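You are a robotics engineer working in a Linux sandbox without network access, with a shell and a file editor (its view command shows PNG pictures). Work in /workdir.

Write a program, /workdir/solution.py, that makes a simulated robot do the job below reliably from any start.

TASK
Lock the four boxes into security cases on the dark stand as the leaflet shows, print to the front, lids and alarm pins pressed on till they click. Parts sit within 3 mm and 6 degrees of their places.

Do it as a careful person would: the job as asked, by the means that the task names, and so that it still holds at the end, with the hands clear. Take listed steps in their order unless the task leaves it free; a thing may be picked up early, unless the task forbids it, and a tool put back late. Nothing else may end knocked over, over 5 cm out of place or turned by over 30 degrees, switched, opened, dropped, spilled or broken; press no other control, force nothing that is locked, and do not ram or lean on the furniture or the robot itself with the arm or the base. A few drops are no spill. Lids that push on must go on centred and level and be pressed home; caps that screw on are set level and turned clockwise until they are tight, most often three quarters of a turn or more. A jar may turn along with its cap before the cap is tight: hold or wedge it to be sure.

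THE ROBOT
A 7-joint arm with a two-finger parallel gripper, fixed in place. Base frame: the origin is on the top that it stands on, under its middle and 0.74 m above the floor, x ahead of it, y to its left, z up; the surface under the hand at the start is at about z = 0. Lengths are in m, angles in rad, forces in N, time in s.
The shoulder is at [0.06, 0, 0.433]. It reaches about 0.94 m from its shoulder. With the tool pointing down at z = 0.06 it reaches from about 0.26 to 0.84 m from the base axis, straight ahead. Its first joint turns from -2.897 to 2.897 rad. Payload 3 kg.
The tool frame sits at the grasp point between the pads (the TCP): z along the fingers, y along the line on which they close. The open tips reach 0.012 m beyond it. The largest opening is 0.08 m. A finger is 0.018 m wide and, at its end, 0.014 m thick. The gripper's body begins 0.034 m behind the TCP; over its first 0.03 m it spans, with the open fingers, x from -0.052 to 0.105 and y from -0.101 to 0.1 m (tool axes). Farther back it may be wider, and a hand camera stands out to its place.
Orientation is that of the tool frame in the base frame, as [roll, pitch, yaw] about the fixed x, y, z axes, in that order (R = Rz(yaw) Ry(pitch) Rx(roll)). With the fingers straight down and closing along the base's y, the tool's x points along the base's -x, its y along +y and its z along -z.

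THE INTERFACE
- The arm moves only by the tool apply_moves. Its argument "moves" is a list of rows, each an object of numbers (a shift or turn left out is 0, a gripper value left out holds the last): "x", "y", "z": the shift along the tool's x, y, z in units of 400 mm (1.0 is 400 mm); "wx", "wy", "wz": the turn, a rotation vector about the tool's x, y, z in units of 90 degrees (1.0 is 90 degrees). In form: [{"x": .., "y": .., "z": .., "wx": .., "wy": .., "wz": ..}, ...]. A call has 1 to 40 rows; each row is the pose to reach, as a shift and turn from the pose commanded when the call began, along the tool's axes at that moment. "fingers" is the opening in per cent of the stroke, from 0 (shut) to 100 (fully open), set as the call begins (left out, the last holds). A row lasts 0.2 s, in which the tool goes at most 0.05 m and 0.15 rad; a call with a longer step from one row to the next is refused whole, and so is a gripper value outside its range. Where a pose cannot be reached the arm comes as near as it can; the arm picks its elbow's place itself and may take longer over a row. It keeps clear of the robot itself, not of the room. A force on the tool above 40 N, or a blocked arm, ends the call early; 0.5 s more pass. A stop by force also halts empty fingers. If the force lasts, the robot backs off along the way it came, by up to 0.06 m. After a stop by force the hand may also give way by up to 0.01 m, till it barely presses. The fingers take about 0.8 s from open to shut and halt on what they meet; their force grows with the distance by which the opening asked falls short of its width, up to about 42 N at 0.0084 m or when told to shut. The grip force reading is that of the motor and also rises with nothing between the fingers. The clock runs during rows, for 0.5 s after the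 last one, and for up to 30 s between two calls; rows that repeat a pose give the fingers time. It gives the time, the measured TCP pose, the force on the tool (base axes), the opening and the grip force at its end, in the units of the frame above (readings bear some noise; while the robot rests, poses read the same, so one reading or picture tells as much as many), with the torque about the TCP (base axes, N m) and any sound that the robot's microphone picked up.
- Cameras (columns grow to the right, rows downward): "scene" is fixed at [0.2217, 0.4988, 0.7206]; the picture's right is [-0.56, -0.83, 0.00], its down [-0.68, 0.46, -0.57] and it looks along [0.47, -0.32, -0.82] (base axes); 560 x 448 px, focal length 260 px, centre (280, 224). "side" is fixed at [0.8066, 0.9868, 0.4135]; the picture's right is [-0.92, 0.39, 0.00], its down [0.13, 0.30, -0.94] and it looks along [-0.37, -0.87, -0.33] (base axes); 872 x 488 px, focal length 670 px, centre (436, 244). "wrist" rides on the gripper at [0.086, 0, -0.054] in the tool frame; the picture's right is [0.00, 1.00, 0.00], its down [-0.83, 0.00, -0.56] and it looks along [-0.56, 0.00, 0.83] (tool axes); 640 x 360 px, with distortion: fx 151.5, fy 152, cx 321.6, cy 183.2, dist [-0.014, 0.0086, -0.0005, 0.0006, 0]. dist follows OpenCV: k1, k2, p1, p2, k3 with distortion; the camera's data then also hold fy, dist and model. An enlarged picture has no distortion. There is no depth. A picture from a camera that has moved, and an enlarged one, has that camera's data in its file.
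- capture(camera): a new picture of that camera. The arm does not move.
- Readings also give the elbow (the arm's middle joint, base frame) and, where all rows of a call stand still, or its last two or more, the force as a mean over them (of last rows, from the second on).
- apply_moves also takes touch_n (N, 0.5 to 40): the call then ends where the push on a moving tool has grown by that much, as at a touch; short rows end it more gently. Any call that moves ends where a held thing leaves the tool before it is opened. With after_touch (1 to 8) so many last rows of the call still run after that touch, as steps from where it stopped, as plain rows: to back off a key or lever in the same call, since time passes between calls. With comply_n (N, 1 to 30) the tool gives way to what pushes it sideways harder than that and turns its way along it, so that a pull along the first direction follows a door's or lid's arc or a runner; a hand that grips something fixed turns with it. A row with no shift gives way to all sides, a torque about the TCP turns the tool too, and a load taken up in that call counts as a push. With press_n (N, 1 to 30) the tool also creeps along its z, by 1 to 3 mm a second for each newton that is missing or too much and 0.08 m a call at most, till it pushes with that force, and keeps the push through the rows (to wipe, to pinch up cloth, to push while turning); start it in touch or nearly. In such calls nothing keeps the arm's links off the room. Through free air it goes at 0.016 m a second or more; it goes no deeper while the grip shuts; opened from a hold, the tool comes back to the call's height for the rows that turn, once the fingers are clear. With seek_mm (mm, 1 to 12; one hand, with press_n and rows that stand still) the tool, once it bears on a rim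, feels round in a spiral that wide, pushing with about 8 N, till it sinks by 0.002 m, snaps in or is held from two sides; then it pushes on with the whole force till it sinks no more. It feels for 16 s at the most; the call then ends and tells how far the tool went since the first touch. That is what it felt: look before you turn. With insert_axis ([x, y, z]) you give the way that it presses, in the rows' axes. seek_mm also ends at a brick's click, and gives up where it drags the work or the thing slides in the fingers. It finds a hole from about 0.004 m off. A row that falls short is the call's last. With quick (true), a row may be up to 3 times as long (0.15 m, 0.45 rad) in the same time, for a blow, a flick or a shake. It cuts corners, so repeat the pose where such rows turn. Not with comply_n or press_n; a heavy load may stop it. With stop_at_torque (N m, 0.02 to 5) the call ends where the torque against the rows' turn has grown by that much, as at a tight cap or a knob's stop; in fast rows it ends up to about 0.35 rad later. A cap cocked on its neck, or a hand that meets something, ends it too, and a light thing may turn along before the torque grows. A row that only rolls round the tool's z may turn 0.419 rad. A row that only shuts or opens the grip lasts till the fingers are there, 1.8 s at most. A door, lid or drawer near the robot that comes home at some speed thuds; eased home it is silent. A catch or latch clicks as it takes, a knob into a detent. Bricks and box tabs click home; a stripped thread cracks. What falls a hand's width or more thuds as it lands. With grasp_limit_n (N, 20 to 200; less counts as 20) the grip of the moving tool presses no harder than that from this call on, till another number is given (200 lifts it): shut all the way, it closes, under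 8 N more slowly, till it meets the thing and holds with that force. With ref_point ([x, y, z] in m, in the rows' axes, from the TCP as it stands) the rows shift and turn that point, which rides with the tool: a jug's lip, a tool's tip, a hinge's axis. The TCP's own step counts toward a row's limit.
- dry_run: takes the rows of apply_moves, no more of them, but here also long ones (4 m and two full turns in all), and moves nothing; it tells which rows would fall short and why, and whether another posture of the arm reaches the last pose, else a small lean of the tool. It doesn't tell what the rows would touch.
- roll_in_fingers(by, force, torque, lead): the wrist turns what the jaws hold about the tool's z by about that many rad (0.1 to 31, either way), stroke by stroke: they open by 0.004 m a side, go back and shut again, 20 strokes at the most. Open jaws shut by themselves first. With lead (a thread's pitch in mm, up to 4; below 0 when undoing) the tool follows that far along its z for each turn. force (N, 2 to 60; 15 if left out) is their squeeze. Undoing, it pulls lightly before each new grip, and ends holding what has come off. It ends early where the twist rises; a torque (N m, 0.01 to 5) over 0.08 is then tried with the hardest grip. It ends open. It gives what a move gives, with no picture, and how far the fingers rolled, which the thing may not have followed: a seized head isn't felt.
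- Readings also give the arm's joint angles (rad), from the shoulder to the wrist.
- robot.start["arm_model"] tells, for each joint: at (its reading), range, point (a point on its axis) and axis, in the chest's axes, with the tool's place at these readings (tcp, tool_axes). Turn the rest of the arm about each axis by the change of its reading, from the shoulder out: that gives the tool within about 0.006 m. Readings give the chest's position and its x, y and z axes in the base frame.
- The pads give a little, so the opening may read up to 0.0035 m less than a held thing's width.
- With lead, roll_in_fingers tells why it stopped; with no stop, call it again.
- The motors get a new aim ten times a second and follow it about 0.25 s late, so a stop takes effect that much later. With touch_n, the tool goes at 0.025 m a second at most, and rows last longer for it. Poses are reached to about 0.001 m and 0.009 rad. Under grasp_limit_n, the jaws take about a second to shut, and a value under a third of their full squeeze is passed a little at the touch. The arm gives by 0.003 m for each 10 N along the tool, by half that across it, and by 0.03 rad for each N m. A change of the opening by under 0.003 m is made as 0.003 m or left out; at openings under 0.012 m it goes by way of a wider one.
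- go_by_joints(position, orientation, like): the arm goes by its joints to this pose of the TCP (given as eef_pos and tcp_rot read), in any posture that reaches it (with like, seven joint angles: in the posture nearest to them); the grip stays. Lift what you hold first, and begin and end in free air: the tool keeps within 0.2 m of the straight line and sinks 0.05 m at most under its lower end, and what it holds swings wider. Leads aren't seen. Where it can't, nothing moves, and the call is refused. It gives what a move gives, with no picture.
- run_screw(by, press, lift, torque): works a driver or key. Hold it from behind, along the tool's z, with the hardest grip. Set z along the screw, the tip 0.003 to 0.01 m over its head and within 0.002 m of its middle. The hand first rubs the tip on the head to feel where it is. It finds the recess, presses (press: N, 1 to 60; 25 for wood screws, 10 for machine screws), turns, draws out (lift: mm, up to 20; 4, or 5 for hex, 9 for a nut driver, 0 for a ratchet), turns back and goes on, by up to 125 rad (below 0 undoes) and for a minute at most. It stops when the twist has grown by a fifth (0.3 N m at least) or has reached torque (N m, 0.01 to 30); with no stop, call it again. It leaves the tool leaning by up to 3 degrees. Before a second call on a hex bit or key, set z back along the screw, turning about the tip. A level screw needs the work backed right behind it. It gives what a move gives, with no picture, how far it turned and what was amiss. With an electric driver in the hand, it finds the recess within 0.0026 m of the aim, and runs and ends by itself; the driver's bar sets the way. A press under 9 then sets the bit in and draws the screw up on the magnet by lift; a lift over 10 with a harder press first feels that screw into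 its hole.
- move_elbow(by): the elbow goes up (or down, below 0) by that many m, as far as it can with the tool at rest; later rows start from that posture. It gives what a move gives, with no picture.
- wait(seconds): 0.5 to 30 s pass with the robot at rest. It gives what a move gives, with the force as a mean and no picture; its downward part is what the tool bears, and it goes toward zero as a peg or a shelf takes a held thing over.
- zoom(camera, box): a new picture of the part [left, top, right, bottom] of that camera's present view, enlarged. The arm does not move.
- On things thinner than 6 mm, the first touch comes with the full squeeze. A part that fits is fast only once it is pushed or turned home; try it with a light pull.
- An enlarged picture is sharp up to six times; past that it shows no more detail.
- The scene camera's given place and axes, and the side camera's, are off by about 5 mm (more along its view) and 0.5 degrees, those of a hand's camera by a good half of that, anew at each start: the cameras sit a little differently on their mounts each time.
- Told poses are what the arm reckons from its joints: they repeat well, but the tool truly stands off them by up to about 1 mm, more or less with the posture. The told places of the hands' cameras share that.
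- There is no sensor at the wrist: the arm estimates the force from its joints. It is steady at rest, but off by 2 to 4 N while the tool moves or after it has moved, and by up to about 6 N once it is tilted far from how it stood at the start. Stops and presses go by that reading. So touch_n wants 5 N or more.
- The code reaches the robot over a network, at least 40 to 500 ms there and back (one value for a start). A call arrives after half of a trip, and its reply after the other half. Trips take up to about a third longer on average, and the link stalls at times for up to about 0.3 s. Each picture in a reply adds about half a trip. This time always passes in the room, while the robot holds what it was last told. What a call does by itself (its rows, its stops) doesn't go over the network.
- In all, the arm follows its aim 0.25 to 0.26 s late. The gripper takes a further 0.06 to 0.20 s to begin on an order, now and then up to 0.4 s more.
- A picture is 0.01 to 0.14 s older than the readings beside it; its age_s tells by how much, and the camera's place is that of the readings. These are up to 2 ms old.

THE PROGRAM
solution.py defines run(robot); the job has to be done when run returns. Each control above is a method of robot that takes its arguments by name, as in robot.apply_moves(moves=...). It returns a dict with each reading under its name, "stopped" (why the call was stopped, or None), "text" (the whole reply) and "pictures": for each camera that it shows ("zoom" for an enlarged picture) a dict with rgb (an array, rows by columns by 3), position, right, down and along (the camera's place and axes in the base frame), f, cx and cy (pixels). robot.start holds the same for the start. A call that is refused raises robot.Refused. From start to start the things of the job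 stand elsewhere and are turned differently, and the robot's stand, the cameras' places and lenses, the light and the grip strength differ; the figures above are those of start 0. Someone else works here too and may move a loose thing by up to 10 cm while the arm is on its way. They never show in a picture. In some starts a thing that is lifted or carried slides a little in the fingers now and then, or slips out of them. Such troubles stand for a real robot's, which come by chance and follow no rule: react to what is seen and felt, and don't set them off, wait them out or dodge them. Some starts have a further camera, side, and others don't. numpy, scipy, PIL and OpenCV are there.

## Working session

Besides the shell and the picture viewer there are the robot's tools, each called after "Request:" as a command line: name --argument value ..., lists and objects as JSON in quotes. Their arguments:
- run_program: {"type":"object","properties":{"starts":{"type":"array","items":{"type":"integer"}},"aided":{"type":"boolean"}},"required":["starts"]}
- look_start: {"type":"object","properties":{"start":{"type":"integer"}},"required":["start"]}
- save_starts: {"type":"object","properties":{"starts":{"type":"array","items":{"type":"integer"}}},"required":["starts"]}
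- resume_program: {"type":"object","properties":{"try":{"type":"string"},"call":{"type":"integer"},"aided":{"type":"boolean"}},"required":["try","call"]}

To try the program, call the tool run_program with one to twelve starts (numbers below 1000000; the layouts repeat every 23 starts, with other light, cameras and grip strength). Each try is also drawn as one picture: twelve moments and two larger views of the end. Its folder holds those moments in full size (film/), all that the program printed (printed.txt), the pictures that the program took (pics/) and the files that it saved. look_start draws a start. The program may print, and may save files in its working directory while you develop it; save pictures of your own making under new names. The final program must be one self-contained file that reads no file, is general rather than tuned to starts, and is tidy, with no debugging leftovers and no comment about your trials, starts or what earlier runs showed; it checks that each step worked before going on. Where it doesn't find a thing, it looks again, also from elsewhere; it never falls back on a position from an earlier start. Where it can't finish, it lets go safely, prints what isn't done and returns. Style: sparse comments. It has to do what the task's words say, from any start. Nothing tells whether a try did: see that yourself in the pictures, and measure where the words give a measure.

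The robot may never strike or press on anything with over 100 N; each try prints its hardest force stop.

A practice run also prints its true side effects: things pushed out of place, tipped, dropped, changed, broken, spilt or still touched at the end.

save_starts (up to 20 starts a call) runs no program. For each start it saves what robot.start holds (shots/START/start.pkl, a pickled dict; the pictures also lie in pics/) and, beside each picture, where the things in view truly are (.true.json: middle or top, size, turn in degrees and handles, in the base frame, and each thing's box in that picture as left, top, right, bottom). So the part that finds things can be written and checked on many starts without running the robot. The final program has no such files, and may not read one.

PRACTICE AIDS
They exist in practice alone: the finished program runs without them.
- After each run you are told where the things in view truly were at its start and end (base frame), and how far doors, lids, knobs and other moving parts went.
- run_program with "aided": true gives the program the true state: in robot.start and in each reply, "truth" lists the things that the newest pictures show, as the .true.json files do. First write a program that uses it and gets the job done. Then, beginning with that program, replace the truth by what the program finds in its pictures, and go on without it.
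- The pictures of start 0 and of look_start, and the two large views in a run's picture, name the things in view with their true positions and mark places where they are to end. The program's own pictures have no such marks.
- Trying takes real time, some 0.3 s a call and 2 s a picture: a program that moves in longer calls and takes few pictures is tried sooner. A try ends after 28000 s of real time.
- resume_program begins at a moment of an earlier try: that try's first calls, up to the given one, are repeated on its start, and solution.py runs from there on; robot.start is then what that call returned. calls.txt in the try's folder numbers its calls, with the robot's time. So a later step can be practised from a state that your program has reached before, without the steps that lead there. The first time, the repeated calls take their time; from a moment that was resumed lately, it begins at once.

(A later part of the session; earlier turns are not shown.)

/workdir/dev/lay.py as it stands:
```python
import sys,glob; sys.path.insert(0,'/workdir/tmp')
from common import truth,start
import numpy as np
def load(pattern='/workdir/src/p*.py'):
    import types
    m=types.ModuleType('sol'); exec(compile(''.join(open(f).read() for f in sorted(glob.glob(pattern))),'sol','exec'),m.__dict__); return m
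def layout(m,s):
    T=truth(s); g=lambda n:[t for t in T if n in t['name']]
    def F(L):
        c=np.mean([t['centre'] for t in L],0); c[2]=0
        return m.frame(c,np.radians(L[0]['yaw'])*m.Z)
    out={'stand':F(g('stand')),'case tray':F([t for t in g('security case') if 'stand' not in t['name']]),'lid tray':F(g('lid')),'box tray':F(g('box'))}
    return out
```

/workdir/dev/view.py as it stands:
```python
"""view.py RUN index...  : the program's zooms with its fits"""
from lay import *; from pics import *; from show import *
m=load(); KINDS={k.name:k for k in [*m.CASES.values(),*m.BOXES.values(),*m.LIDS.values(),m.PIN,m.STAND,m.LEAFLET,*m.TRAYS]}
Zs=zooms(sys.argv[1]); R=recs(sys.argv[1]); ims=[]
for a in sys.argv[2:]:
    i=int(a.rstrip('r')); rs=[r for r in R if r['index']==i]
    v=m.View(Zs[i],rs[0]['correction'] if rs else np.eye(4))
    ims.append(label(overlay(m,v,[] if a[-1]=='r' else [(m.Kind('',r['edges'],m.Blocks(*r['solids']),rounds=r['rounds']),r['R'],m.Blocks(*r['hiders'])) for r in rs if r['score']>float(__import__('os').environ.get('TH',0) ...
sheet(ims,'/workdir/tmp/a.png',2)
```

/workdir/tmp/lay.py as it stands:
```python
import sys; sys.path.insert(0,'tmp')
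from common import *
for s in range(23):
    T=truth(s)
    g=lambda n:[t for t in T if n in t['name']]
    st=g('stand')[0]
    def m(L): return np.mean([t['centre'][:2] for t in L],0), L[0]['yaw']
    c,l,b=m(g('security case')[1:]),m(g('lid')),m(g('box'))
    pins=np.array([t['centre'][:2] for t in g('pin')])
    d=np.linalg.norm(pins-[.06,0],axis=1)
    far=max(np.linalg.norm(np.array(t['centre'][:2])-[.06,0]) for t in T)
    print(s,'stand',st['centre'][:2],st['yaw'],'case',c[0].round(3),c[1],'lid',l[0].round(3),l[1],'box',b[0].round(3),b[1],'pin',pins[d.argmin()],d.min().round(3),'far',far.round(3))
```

```bash
cd /workdir && sed -n '323,392p' runs/037_start248/log.txt | grep -v "leaflet" | cut -c1-170; echo; sed -n '421,482p' runs/037_start244/log.txt | grep -v "leaflet" | cut -c1-170; cd dev; python3 view.py 037_start248 49 50; cp ../tmp/a.png ../tmp/b.png
```

```text
pick tall lid cost 0.64 tcp [11.  0. 14.] x [-0. -1.  0.]
  #194 t375 n2 z148.6   [ 0.2  0.1 -0.4  1.3 -1.3  2.9] F [-1.  1. -3.] w45.8
  #195 t377 swing [652.  59. 141.] [ 0.   0.6  0.1  2.  -0.1  0.5  0.9] dq 0.01 w45.8
  #196 t379 n4 z86.0 o80  [-0.2  0.2  0.5 -4.   1.1  0.2] F [-2.  1.  1.] w79.6
  see[45] tall lid 0.61 [ 0.7  0.  -1.1 -0.9  0.1 -4.1] f603 [658.6  65.9  10.9] -135.0
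  #198 t381 n3 z44.9 o80  [ 0.3 -0.1  0.2 -4.7  0.5  4.3] F [-0.  0. -0.] w79.6
  #199 t382 n5 z24.9   [ 0.   0.1  0.7 -6.1 -0.9  4.3] F [-1.  0.  1.] w79.6 9
  #200 t384 n1 z24.9 o0  [-0.1  0.1  0.7 -6.1 -0.9  4.3] F [-1.  0.  1.] w71.7
put 
  #201 EXTRA stopped in row 4: the held thing left the tool; the commanded pose is now the measured one ['stopped in row 4: the held thing left the tool; the commanded po
  #201 t386 n7 z147.9  FAIL [ -0.3   0.1 -51.5  -1.2  -0.2   2.3] F [-0. -0. -2.] w0.0
PRINT the part slipped out of the fingers
  #202 t387 n1 z96.4   [ 0.   0.1 -0.1 -0.  -0.   0. ] F [ 0. -0. -2.] w0.0
== advance after call 202
  #203 t388 n5 z177.1   [-0.4 -0.3  0.7  0.1 -3.   0. ] F [ 0.  1. -2.] w0.0
search_round tall lid [658.  66.   0.]
  #204 t393 n7 z315.1   [-0.8  0.   1.   0.1 -3.   0. ] F [-1. -0. -3.] w0.0
  #206 t398 swing [693. 126. 294.] [ 1.2  1.3 -1.5  1.6  1.1  1.5  1.7] dq 0.06 w0.0
  #209 t405 swing [641.  67. 304.] [ 0.   0.3  0.1  2.  -0.   0.9  0.1] dq 0.01 w0.0
  #211 t410 swing [658.  -4. 234.] [-0.1  0.4  0.1  2.   0.2  0.7 -1.8] dq 0.02 w0.0
  see[46] stand 0.68 [-1.1 -0.   0.5  0.  -0.5  0.9] f262 [458.3 143.3  -1.6] -135.9
  see[47] stand 0.74 [-1.  -0.3 -0.3 -0.5 -0.2  4.6] f330 [458.  143.5  -2.3] -135.7
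  see[48] stand 0.68 [-0.2  0.4  0.6 -0.   0.3  1.7] f293 [457.9 142.3  -1.4] -135.9
  see[46] case tray 0.77 [ 2.4  0.6  0.3 -0.1 -0.  -1.3] f262 [674.6 321.5  -2.2] -135.0
  see[47] case tray 0.90 [ 1.2 -0.2  0.3 -0.   0.1  0.7] f330 [674.9 322.9  -2.2] -134.9
  see[48] case tray 0.90 [ 2.8 -0.3 -0.1  0.   0.  -0. ] f293 [673.7 321.9  -2.6] -134.9
  see[46] lid tray 0.75 [ 0.1  1.8 -0.8  0.   0.1 -1.3] f262 [579.3  40.8  -0.8] -135.0
  see[47] lid tray 0.75 [ 0.9  1.1 -1.5 -0.   0.  -1.2] f330 [578.2  40.8  -1.5] -135.0
  see[48] lid tray 0.75 [ 1.2  2.4 -1.1  0.1 -0.2 -0.1] f293 [578.9  39.6  -1.1] -134.9
  HUNT [46, 47, 48] tall lid 0.77 at [659.  65.  16.] up [-0.01 -0.01  1.  ] ceil 0.045 cpu 27
  #213 t442 swing [655.  98. 235.] [ 0.4  0.5 -0.2  2.  -0.3  0.8 -1.1] dq 0.02 w0.0
  #215 t448 swing [594.  96. 227.] [ 0.3  0.3 -0.1  2.3 -0.2  0.4  0.9] dq 0.02 w0.0
  HUNT [46, 47, 48, 49, 50] tall lid 0.78 at [659.  65.  17.] up [-0.01 -0.04  1.  ] ceil 0.017 cpu 18
  (search_round cpu 56.8)
== advance after call 216
  #217 t468 n2 z229.0   [-0.3  0.1 -0.2  0.  -1.2 -1.9] F [-0.  1. -3.] w0.0
review 
  #218 t473 swing [505.  99. 274.] [ 0.9  0.1 -0.7  2.4  0.3  1.   0.5] dq 0.05 w0.0
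  see[51] stand 0.79 [-0.2 -0.4 -0.5  2.2  2.8 24.6] f370 [457.6 143.5  -0.5] -136.0
  see[51] wide case 0.65 [-0.1 -0.1  0.   0.  -0.   3.6] f370 [480.1 221.7   7.6] -135.7
  see[51] wide case 0.81 [ 0.5 -0.2  0.   0.1  0.1  6.9] f370 [389.4 133.7   7.9] -135.8
  see[51] tall case 0.77 [-0.1  0.1 -0.2 -0.1 -0.1  4.3] f370 [536.1 163.5   7.4] -135.9
  see[51] tall case 0.82 [ 0.4 -0.5 -0.2  0.3  0.2  2.5] f370 [445.1  76.7   7.6] -135.9
  see[54] box tray 0.74 [ 0.3 -0.1 -2.1 -5.9  4.6 29.5] f319 [303.  -98.5  -2.1] -134.6
  see[54] box tray 0.36 [  7.9  -4.8   0.6   0.9   0.2 -72. ] f319 [310.8 -94.    0.6] -130.5
  see[54] box tray 0.19 [-7.  -5.5 -1.7  1.  -0.3 85.4] f319 [330.1 -74.   -1.7] -141.4
  see[54] pin 0.91 [-0.5  0.5 -0.   0.  -0.   0. ] f319 [282.6  28.8  36.9] -134.6
  see[54] pin 0.87 [-0.6  0.3 -0.   0.  -0.   0. ] f319 [247.6  -6.4  36.9] -134.6
  see[54] pin 0.85 [-0.7  0.1 -0.  -0.   0.   0. ] f319 [212.5 -41.6  36.9] -134.6
  see[54] pin 0.82 [-0.7 -0.1 -0.  -0.   0.  -0. ] f319 [177.5 -76.8  36.9] -134.6
  see[55] case tray 0.82 [ 1.1 -3.3 -1.6  1.3  2.3 23. ] f505 [675.2 323.7  -1.6] -134.9
  see[56] lid tray 0.72 [-0.1 -0.4 -1.5 -0.6  2.7 28.4] f569 [578.   40.8  -1.5] -134.8
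  see[56] lid tray 0.24 [  3.9 -11.5  -1.2   0.2  -0.4  70.7] f569 [584.7  39.9  -1.2] -142.4
  see[56] tall lid 0.79 [-0.5 -1.1 -0.   0.1  0.  -5.5] f569 [570.7 -21.9  12. ] -135.0
  see[57] tall lid 0.70 [-0.5 -1.1  0.   0.1  0.  19.7] f602 [658.8  66.4   9.7] -133.5
  #226 t482 swing [ 435. -145.  390.] [-0.4 -0.6  0.   2.9  0.4  0.5 -0.7] dq 0.02 w0.0
  (review cpu 7.3)
== advance after call 227
regrasp tall lid direct inf
PRINT no grip on the tall lid
  #228 t488 n1 z390.4   [-0.2 -0.1 -0.2  3.3 -0.  -4.1] F [-1.  3. -2.] w0.0

regrasp wide lid direct inf
  (regrasp cpu 28.1)
pick wide lid cost 2.55 tcp [16.  0. -3.] x [-0.71 -0.   -0.71] ASIDE up [1. 0. 0.] at [439. -42.  41.]
  #227 t642 swing [-21. 472. 121.] [ 0.8  0.9  1.   2.4 -1.9  1.4 -0.6] dq 0.04 w0.0
  #228 t643 n3 z80.8 o46  [ 0.1  0.4 -0.  -2.4  1.  -2.8] F [ 1. -1.  1.] w46.0
  see[71] wide lid 0.71 [-0.   0.1  1.5  3.1 -3.7 26. ] f420 [ -7.8 480.9  18.8] 149.4
  #230 t645 n3 z52.2 o46  [-0.6  0.3  0.4 -1.6 -2.5 -2.2] F [ 1. -1.  2.] w46.0
  #231 t647 n7 z22.2   [ 0.  -0.   0.1 -1.6 -2.5 -2.2] F [ 2. -1.  2.] w46.0 9
  #232 t648 n1 z22.2 o0  [ 0.  -0.   0.2 -1.6 -2.5 -2.2] F [ 2. -1.  2.] w33.8
put 
  #233 t657 n10 z220.2   [ 0.3  0.2  0.2 -1.7 -0.1  0.1] F [ 1.  0. -1.] w33.8
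  #234 t662 swing [439. -46. 197.] [-1.7  0.6  1.2  2.6  0.2  0.6 -2.2] dq 0.02 w33.8
  #235 t664 n6 z82.0   [ 0.   0.3  0.1 -1.3  1.2 -0.8] F [-0.  0.  1.] w33.8
  held[72] wide lid 0.67 [  3.    0.8  -4.2   1.  -47.4  -0.7] True
  #237 t666 n2 z71.9   [-0.1 -0.6  0.3  2.  -0.1 -2. ] F [ 0. -1.  2.] w33.8
  #238 EXTRA stopped in row 7: the force on the tool changed by as much as was asked; the commanded pose now lies on the row's line, as far along as the tool got ["stoppe
  #238 t669 n7 z53.9  FAIL [-0.4  0.   2.2  2.  -0.1 -2. ] F [ 0. -0.  1.] w33.8 8
  #239 t670 n1 z56.1 o46  [ 0.   0.  -0.1 -0.   0.  -0. ] F [-0. -0.  0.] w45.7
  #240 t671 n3 z96.1   [-0.4  0.3 -0.6 -1.9  1.6  1.3] F [ 0.  2. -2.] w45.7
  see[73] wide lid 0.56 [-0.5 -1.1 -1.5 -3.7  4.3 16.5] f278 [438.3 -43.5  39.5] -92.0
  (put cpu 6.5)
== advance after call 241
pick wide lid cost 2.26 tcp [24. -0. 17.] x [ 0.88  0.   -0.47]
  #242 t689 n4 z144.1   [ 0.3  0.5 -0.4 -2.   0.1 -2. ] F [ 1. -1. -1.] w45.7
  #243 t693 swing [156. 248. 211.] [ 0.2  0.   1.1  2.7 -0.3  1.  -1.9] dq 0.06 w45.7
  #245 t698 swing [  15. -497.  205.] [-0.8  0.4 -0.8  2.5 -0.6  0.2 -2.2] dq 0.04 w45.7
  #247 t701 swing [-141. -320.  188.] [-0.5  1.  -1.   2.5 -0.4  0.8 -1.6] dq 0.03 w45.7
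  #249 t706 swing [439. -26. 149.] [ 1.5  1.  -1.   2.5 -0.1  0.7 -0.9] dq 0.05 w45.7
  see[74] wide lid 0.49 [  1.1  -1.9  -0.3 -18.   -3.  -17.8] f600 [439.3 -45.3  39.3] -93.3
  #251 t708 n4 z93.0 o46  [ 0.   0.3 -0.2 -1.2 -0.4  3.8] F [ 5. -3.  1.] w45.7
  #252 t711 n7 z63.0   [-0.3  0.3 -0.4 -1.2  0.5  2. ] F [ 3. -2.  0.] w45.7 9
  #253 t712 n1 z63.0 o0  [-0.3  0.2 -0.4  0.8 -0.5  3.8] F [ 3. -2.  1.] w33.8
  (pick cpu 9.5)
put 
  #254 t724 n7 z186.0   [-0.5  0.1  0.  -1.2  0.5  4. ] F [ 2. -2. -2.] w33.8
  #255 t727 swing [309. 197. 210.] [ 1.7  0.3 -0.4  2.8 -1.4  1.2  0.1] dq 0.05 w33.8
  #256 t729 swing [431. 428. 203.] [ 1.1  0.4 -0.2  2.2 -1.1  0.4 -0.1] dq 0.02 w33.6
  #257 t733 swing [158. 507. 212.] [ 0.4  0.5  0.7  2.4 -1.8  0.1  1.3] dq 0.01 w33.6
  #258 t734 n5 z127.2   [-0.1  0.2 -0.3 -0.1 -0.6 -1.1] F [-1.  0.  0.] w33.6
  held[75] wide lid 0.61 [  1.1   0.8  -1.2  -2.9 -34.1   3.9] True
  see[75] stand 0.75 [ 0.8 -1.  -1.1 -1.2  0.8  0.2] f304 [193.7 458.6  -1.1] -93.2
  see[75] wide case 0.76 [-1.1 -0.5 -0.5  0.3  0.2  9.7] f304 [157.3 531.7   6.8] -93.2
  #260 t738 n2 z116.0   [-0.   0.5  0.3 -2.1 -3.3 -0.3] F [-0. -0. -1.] w33.6
  #261 t741 n7 z96.0   [ 0.2  0.1  0.2 -0.  -1.6 -0.4] F [ 0. -0.  1.] w33.6 8
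  #262 t742 n3 z88.0   [ 0.2  0.5  4.8  4.8 -6.4  1.4] F [ 1. -3. 14.] w33.4
  #263 t743 n1 z85.5   [ 0.1  0.6  7.1  4.8 -6.3  3.4] F [ 1. -4. 19.] w33.4
  #264 t744 n1 z82.5   [-0.   0.6  9.9  6.  -2.8  3.2] F [ 1. -2. 27.] w33.4
  #265 t745 n3 z94.0   [ 0.1  0.1 -0.1 -0.  -1.6  0.6] F [ 0.  0. -0.] w33.4
  #266 t747 n1 z94.0 o46  [ 0.1  0.1  0.1 -0.  -1.6  0.6] F [-0.  0. -0.] w46.4
  #267 t748 n3 z134.0   [ 0.3 -0.1 -0.  -0.  -1.6  0.6] F [ 1. -1. -1.] w46.4
  see[76] wide lid 0.69 [ 0.   0.5 -0.2 -3.2  4.9 -2.6] f477 [157.9 531.6  76.6] -93.3
  (put cpu 12.2)
== advance after call 268
push_home wide lid
  #269 t752 n1 z134.0 o0  [ 0.4 -0.  -0.  -0.  -1.6  0.6] F [ 0. -1. -1.] w0.0
  #270 t753 n2 z152.0   [ 0.2 -0.3 -0.1 -0.  -1.6 -1.4] F [ 0. -0.  0.] w0.0
  #271 t759 swing [157. 532. 158.] [ 1.3  0.5  0.1  2.2 -0.1  0.4 -2.4] dq 0.01 w0.0
  #272 t761 n3 z113.8   [ 0.2 -0.3  0.5 -2.2  2.4 -5.9] F [ 1. -0.  1.] w0.0
  #273 EXTRA stopped in row 3: the force on the tool changed by as much as was asked; the commanded pose now lies on the row's line, as far along as the tool got ["stoppe
  #273 t762 n3 z104.8  FAIL [ 0.5  0.9  6.2 -2.2  2.4 -5.9] F [ 1. -1.  1.] w0.0 16
  #274 t764 n3 z151.0   [-0.6 -1.4 -0.2  4.8 -2.4  9. ] F [ 0. -2. -2.] w0.0
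PRINT the wide lid does not click
```

View /workdir/tmp/b.png

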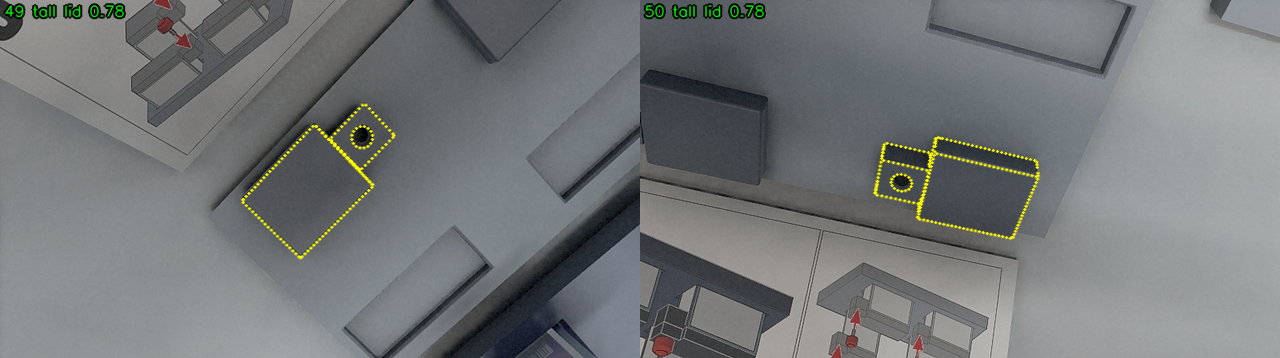

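```bash
cd /workdir && sed -n '486,520p;551,562p;798,828p' runs/037_start244/log.txt | grep -v "leaflet\|tray \|pin " | cut -c1-190; cd dev; python3 view.py 037_start244 74 75 75r 76 76r 77
```

```text
review 
  #277 t771 swing [304. 485. 278.] [ 1.1  0.2  0.1  2.3 -0.1  0.7 -1.9] dq 0.03 w0.0
  see[77] stand 0.72 [-0.9 -3.4 -2.4 -4.1  0.7 26.1] f544 [194.4 459.8  -2.4] -93.2
  see[77] wide case 0.67 [ 0.9 -0.3 -0.   0.1 -0.3  5.8] f544 [157.6 532.1   7.8] -92.8
  see[77] wide case 0.61 [-0.5 -0.1  0.2  0.1 -0.3  5.9] f544 [151.5 407.2   8.1] -92.8
  see[77] tall case 0.77 [ 0.2  1.4 -1.  -0.5  1.2 -0. ] f544 [239.6 527.2   7. ] -93.3
  see[77] tall case 0.75 [-0.8  1.3 -1.1 -1.   0.7  1.1] f544 [232.8 403.2   6.8] -93.5
  see[77] wide lid 0.68 [ 0.3  2.2 -0.1 -0.1  0.   0.1] f544 [160.1 532.5  77.7] -93.2
  see[82] wide lid 0.78 [ 0.3 -0.9 -0.  -0.3  0.4 -2.5] f540 [215.4 718.1  22.2] 179.2
  see[83] tall lid 0.80 [-0.2 -0.6 -0.   0.1 -0.  11.7] f387 [429.9 529.8  12. ] -99.6
  see[83] tall lid 0.74 [ 0.5 -0.1 -0.   0.   0.1 -2.2] f387 [408.4 406.6  11.9] -100.1
  (review cpu 4.6)
== advance after call 284
push_home wide lid
  #285 t780 n1 z277.9 o0  [ 0.4 -0.3 -0.2 -1.6  1.   1.9] F [ 1. -2. -0.] w0.0
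  #286 t784 swing [158. 533. 144.] [ 1.3  0.5  0.1  2.2 -0.1  0.4  0.4] dq 0.01 w0.0
  #287 t785 n3 z114.8   [ 0.   0.3 -0.1  1.4  3.2  2.7] F [ 1. -2.  0.] w0.0
  #288 EXTRA stopped in row 3: the force on the tool changed by as much as was asked; the commanded pose now lies on the row's line, as far along as the tool got ["stopped in row 3: the forc
  #288 t787 n3 z105.8  FAIL [-0.1  0.5  5.4  0.6  3.8  2.7] F [ 0. -1.  3.] w0.0 16
  #289 t788 n3 z151.2   [-0.1 -1.3 -0.2  0.8 -0.5 -0. ] F [ 1. -1. -1.] w0.0
PRINT the wide lid does not click
push_home wide lid
  #298 t802 n1 z276.7 o0  [ 0.3  0.  -0.4 -1.5 -0.   1.1] F [-0. -2. -3.] w0.0
  #299 t805 swing [158. 534. 144.] [ 1.3  0.5  0.   2.2 -0.1  0.4 -0.4] dq 0.03 w0.0
  #300 t806 n3 z114.8   [-0.2  0.2  0.4  2.1  2.4 -0.9] F [ 1. -1. -1.] w0.0
  #301 t808 n3 z105.8   [ 0.   0.3  5.3  1.1  2.2 -0.9] F [ 0. -4. 12.] w0.0 16
  #302 t809 n3 z98.8   [ 0.2  0.9 12.1  1.3  1.  -0.9] F [-0. -8. 28.] w0.0
  #303 t810 n1 z96.3   [ 0.3  1.2 14.6  1.3  1.  -0.9] F [ -0. -10.  33.] w0.0
  #304 EXTRA stopped in row 2: the force on the tool passed its limit at 43 N (the readings are from after the stop); the commanded pose is now the measured one ['stopped in row 2: the force
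  #304 t811 n2 z93.3  FAIL [ 0.3  1.8 17.8 -0.9  1.8 -2.9] F [ 1. -0.  4.] w0.0
  #305 t812 n2 z104.8   [ 0.4  1.8  6.3  5.2  2.  -2.9] F [ 0. -1. 17.] w0.0
  #306 t814 n3 z144.8   [-0.3 -0.8 -0.5  1.5  0.1 -0.9] F [ 1. -1. -0.] w0.0
PRINT the wide lid does not click
pick wide lid cost 0.05 tcp [-0.  0. 14.] x [ 1.  0. -0.]
  #400 t964 swing [215. 718.  77.] [ 1.3  1.1  0.1  1.3 -0.1  0.8  1.4] dq 0.02 w0.0
  #401 t966 n1 z76.4 o46  [-0.2  0.   0.1  1.2 -1.3  1.6] F [ 2. -2.  0.] w46.5
  see[119] wide lid 0.71 [ 1.7 -0.3 -0.6 -0.1 -0.6  3.8] f375 [213.6 718.7  21.7] 179.5
  #403 t967 n2 z55.7 o46  [-0.3  0.3 -0.5  1.1 -1.8 -2.2] F [ 0. -0.  1.] w46.5
  #404 t969 n4 z35.7   [ 0.  -0.2  0.4  1.1 -1.8 -2.2] F [ 1. -1. -0.] w46.5 9
  #405 t970 n1 z35.7 o0  [ 0.  -0.2  0.4  1.1 -1.8 -2.2] F [ 1. -1. -0.] w33.4
put 
  #406 t973 n6 z143.7   [-0.3 -0.3 -0.3  1.1 -1.8 -2.2] F [ 2. -0. -0.] w33.4
  #407 t976 swing [158. 533. 134.] [ 1.3  0.5  0.1  2.2 -0.1  0.4 -0. ] dq 0.04 w33.4
  held[120] wide lid 0.75 [ 0.4  0.4  0.5  0.1 -0.1  0.6] True
  see[120] stand 0.68 [ 1.4 -0.3 -1.3 -0.9  0.6  0.1] f252 [194.3 458.5  -1.3] -93.3
  see[120] wide case 0.61 [ 1.2  0.1 -0.  -0.   0.3  2.3] f252 [158.  530.5   6.5] -93.1
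  #409 t979 n2 z114.0   [ 0.3  0.7  4.9  3.8  2.6 -0.9] F [ 0. -3. 12.] w33.4
PRINT the arm fell short of its aim
  #410 t980 n1 z118.9   [ 0.1  0.1  0.  -0.1 -2.  -0. ] F [ 1. -3. 12.] w33.4
== advance after call 410
put 
  #411 t984 n5 z196.9   [-0.4 -0.6 -5.  -3.1 -1.8 -0. ] F [ 1. -0. -2.] w33.4
  #412 t987 swing [514.  17. 191.] [-0.   0.2  0.   2.6 -0.   0.4  0.1] dq 0.01 w33.4
  #413 t989 n8 z46.5   [-0.6 -0.  -0.1 -1.4  4.  -0.3] F [ 1. -0.  0.] w33.4
  held[121] wide lid 0.73 [-0.2  0.2  0.1 -0.1  0.   0.9] True
  #415 t991 n2 z37.6   [ 0.1  0.1  0.4 -1.3  4.  -1.1] F [ 1. -2. -0.] w33.4
  #416 t993 n6 z19.6   [ 0.1  0.5  0.8  0.7  1.9 -1.2] F [ 1. -2.  2.] w33.4 8
  #417 t995 n1 z19.6 o46  [ 0.   0.3 -0.1  0.7  1.9 -1.2] F [ 0. -2.  2.] w46.4
  #418 t996 n3 z59.6   [-0.2  0.   0.   0.7  1.9 -1.2] F [ 1. -0. -1.] w46.4
  see[122] wide lid 0.79 [ 0.5 -0.7 -0.5 -0.   0.3 -4.9] f372 [512.9  18.2   6.5] 176.5
  (put cpu 2.3)
== advance after call 419
  #420 t999 n7 z177.0   [-0.2  0.4  0.7  0.7  1.9 -1.2] F [ 1. -1. -1.] w46.4
review 
```

View /workdir/tmp/a.png

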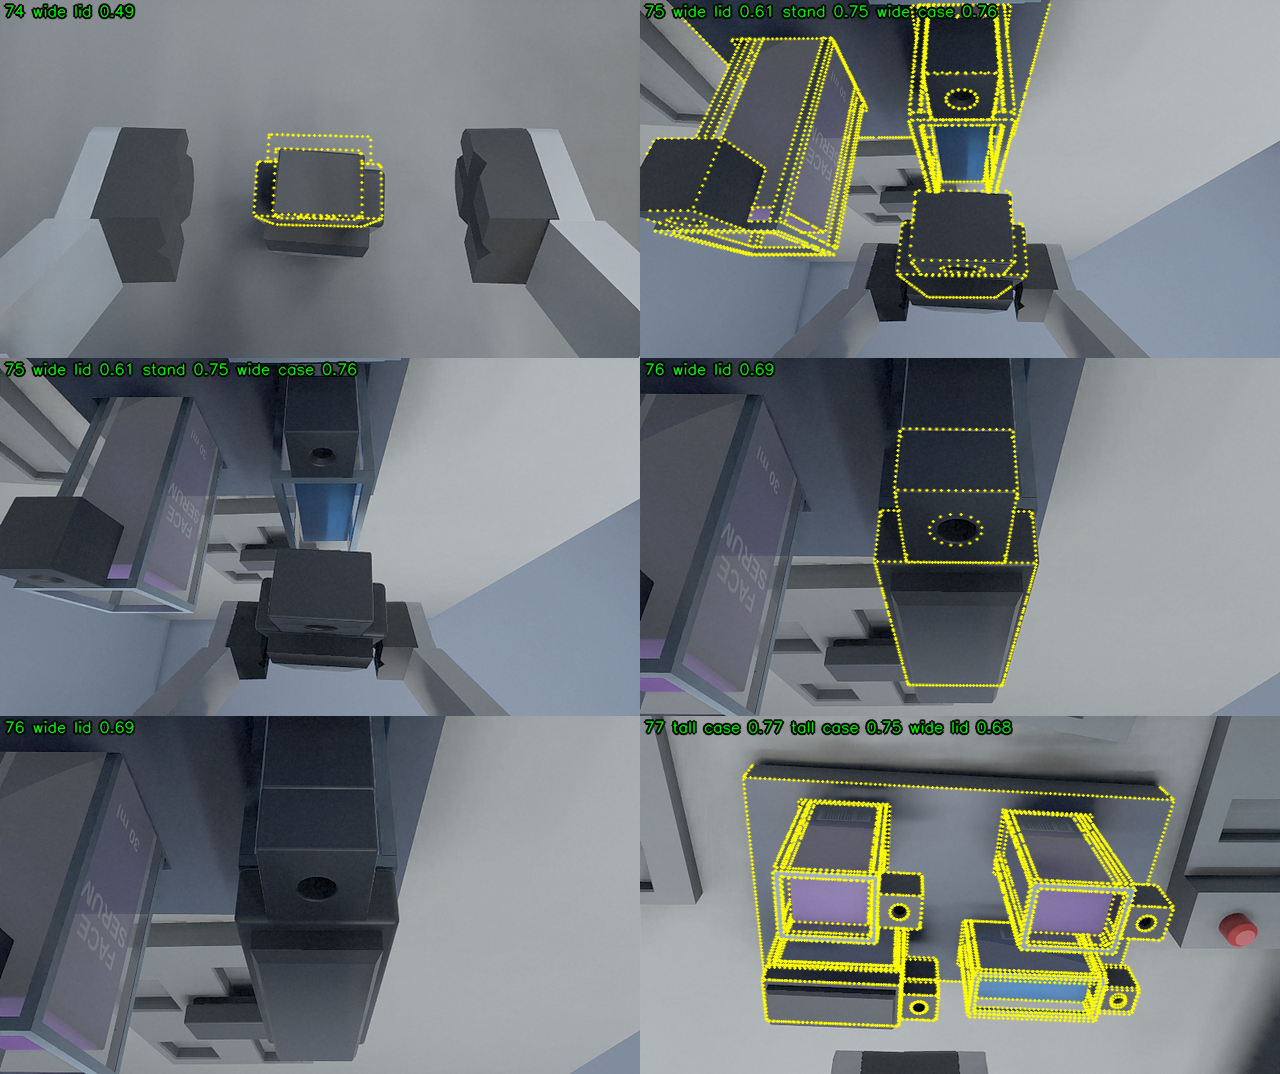

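```bash
cd /workdir; ls; wc -l src/*.py
```

```text
bak
dev
pics
runs
shots
solution.py
src
start0
tmp
   135 src/p1_geometry.py
   180 src/p2_things.py
   138 src/p3_arm.py
    92 src/p4_grips.py
   181 src/p5_sight.py
   193 src/p6_hunt.py
   183 src/p7_motion.py
   366 src/p8_scene.py
   472 src/p9_job.py
  1940 total
```

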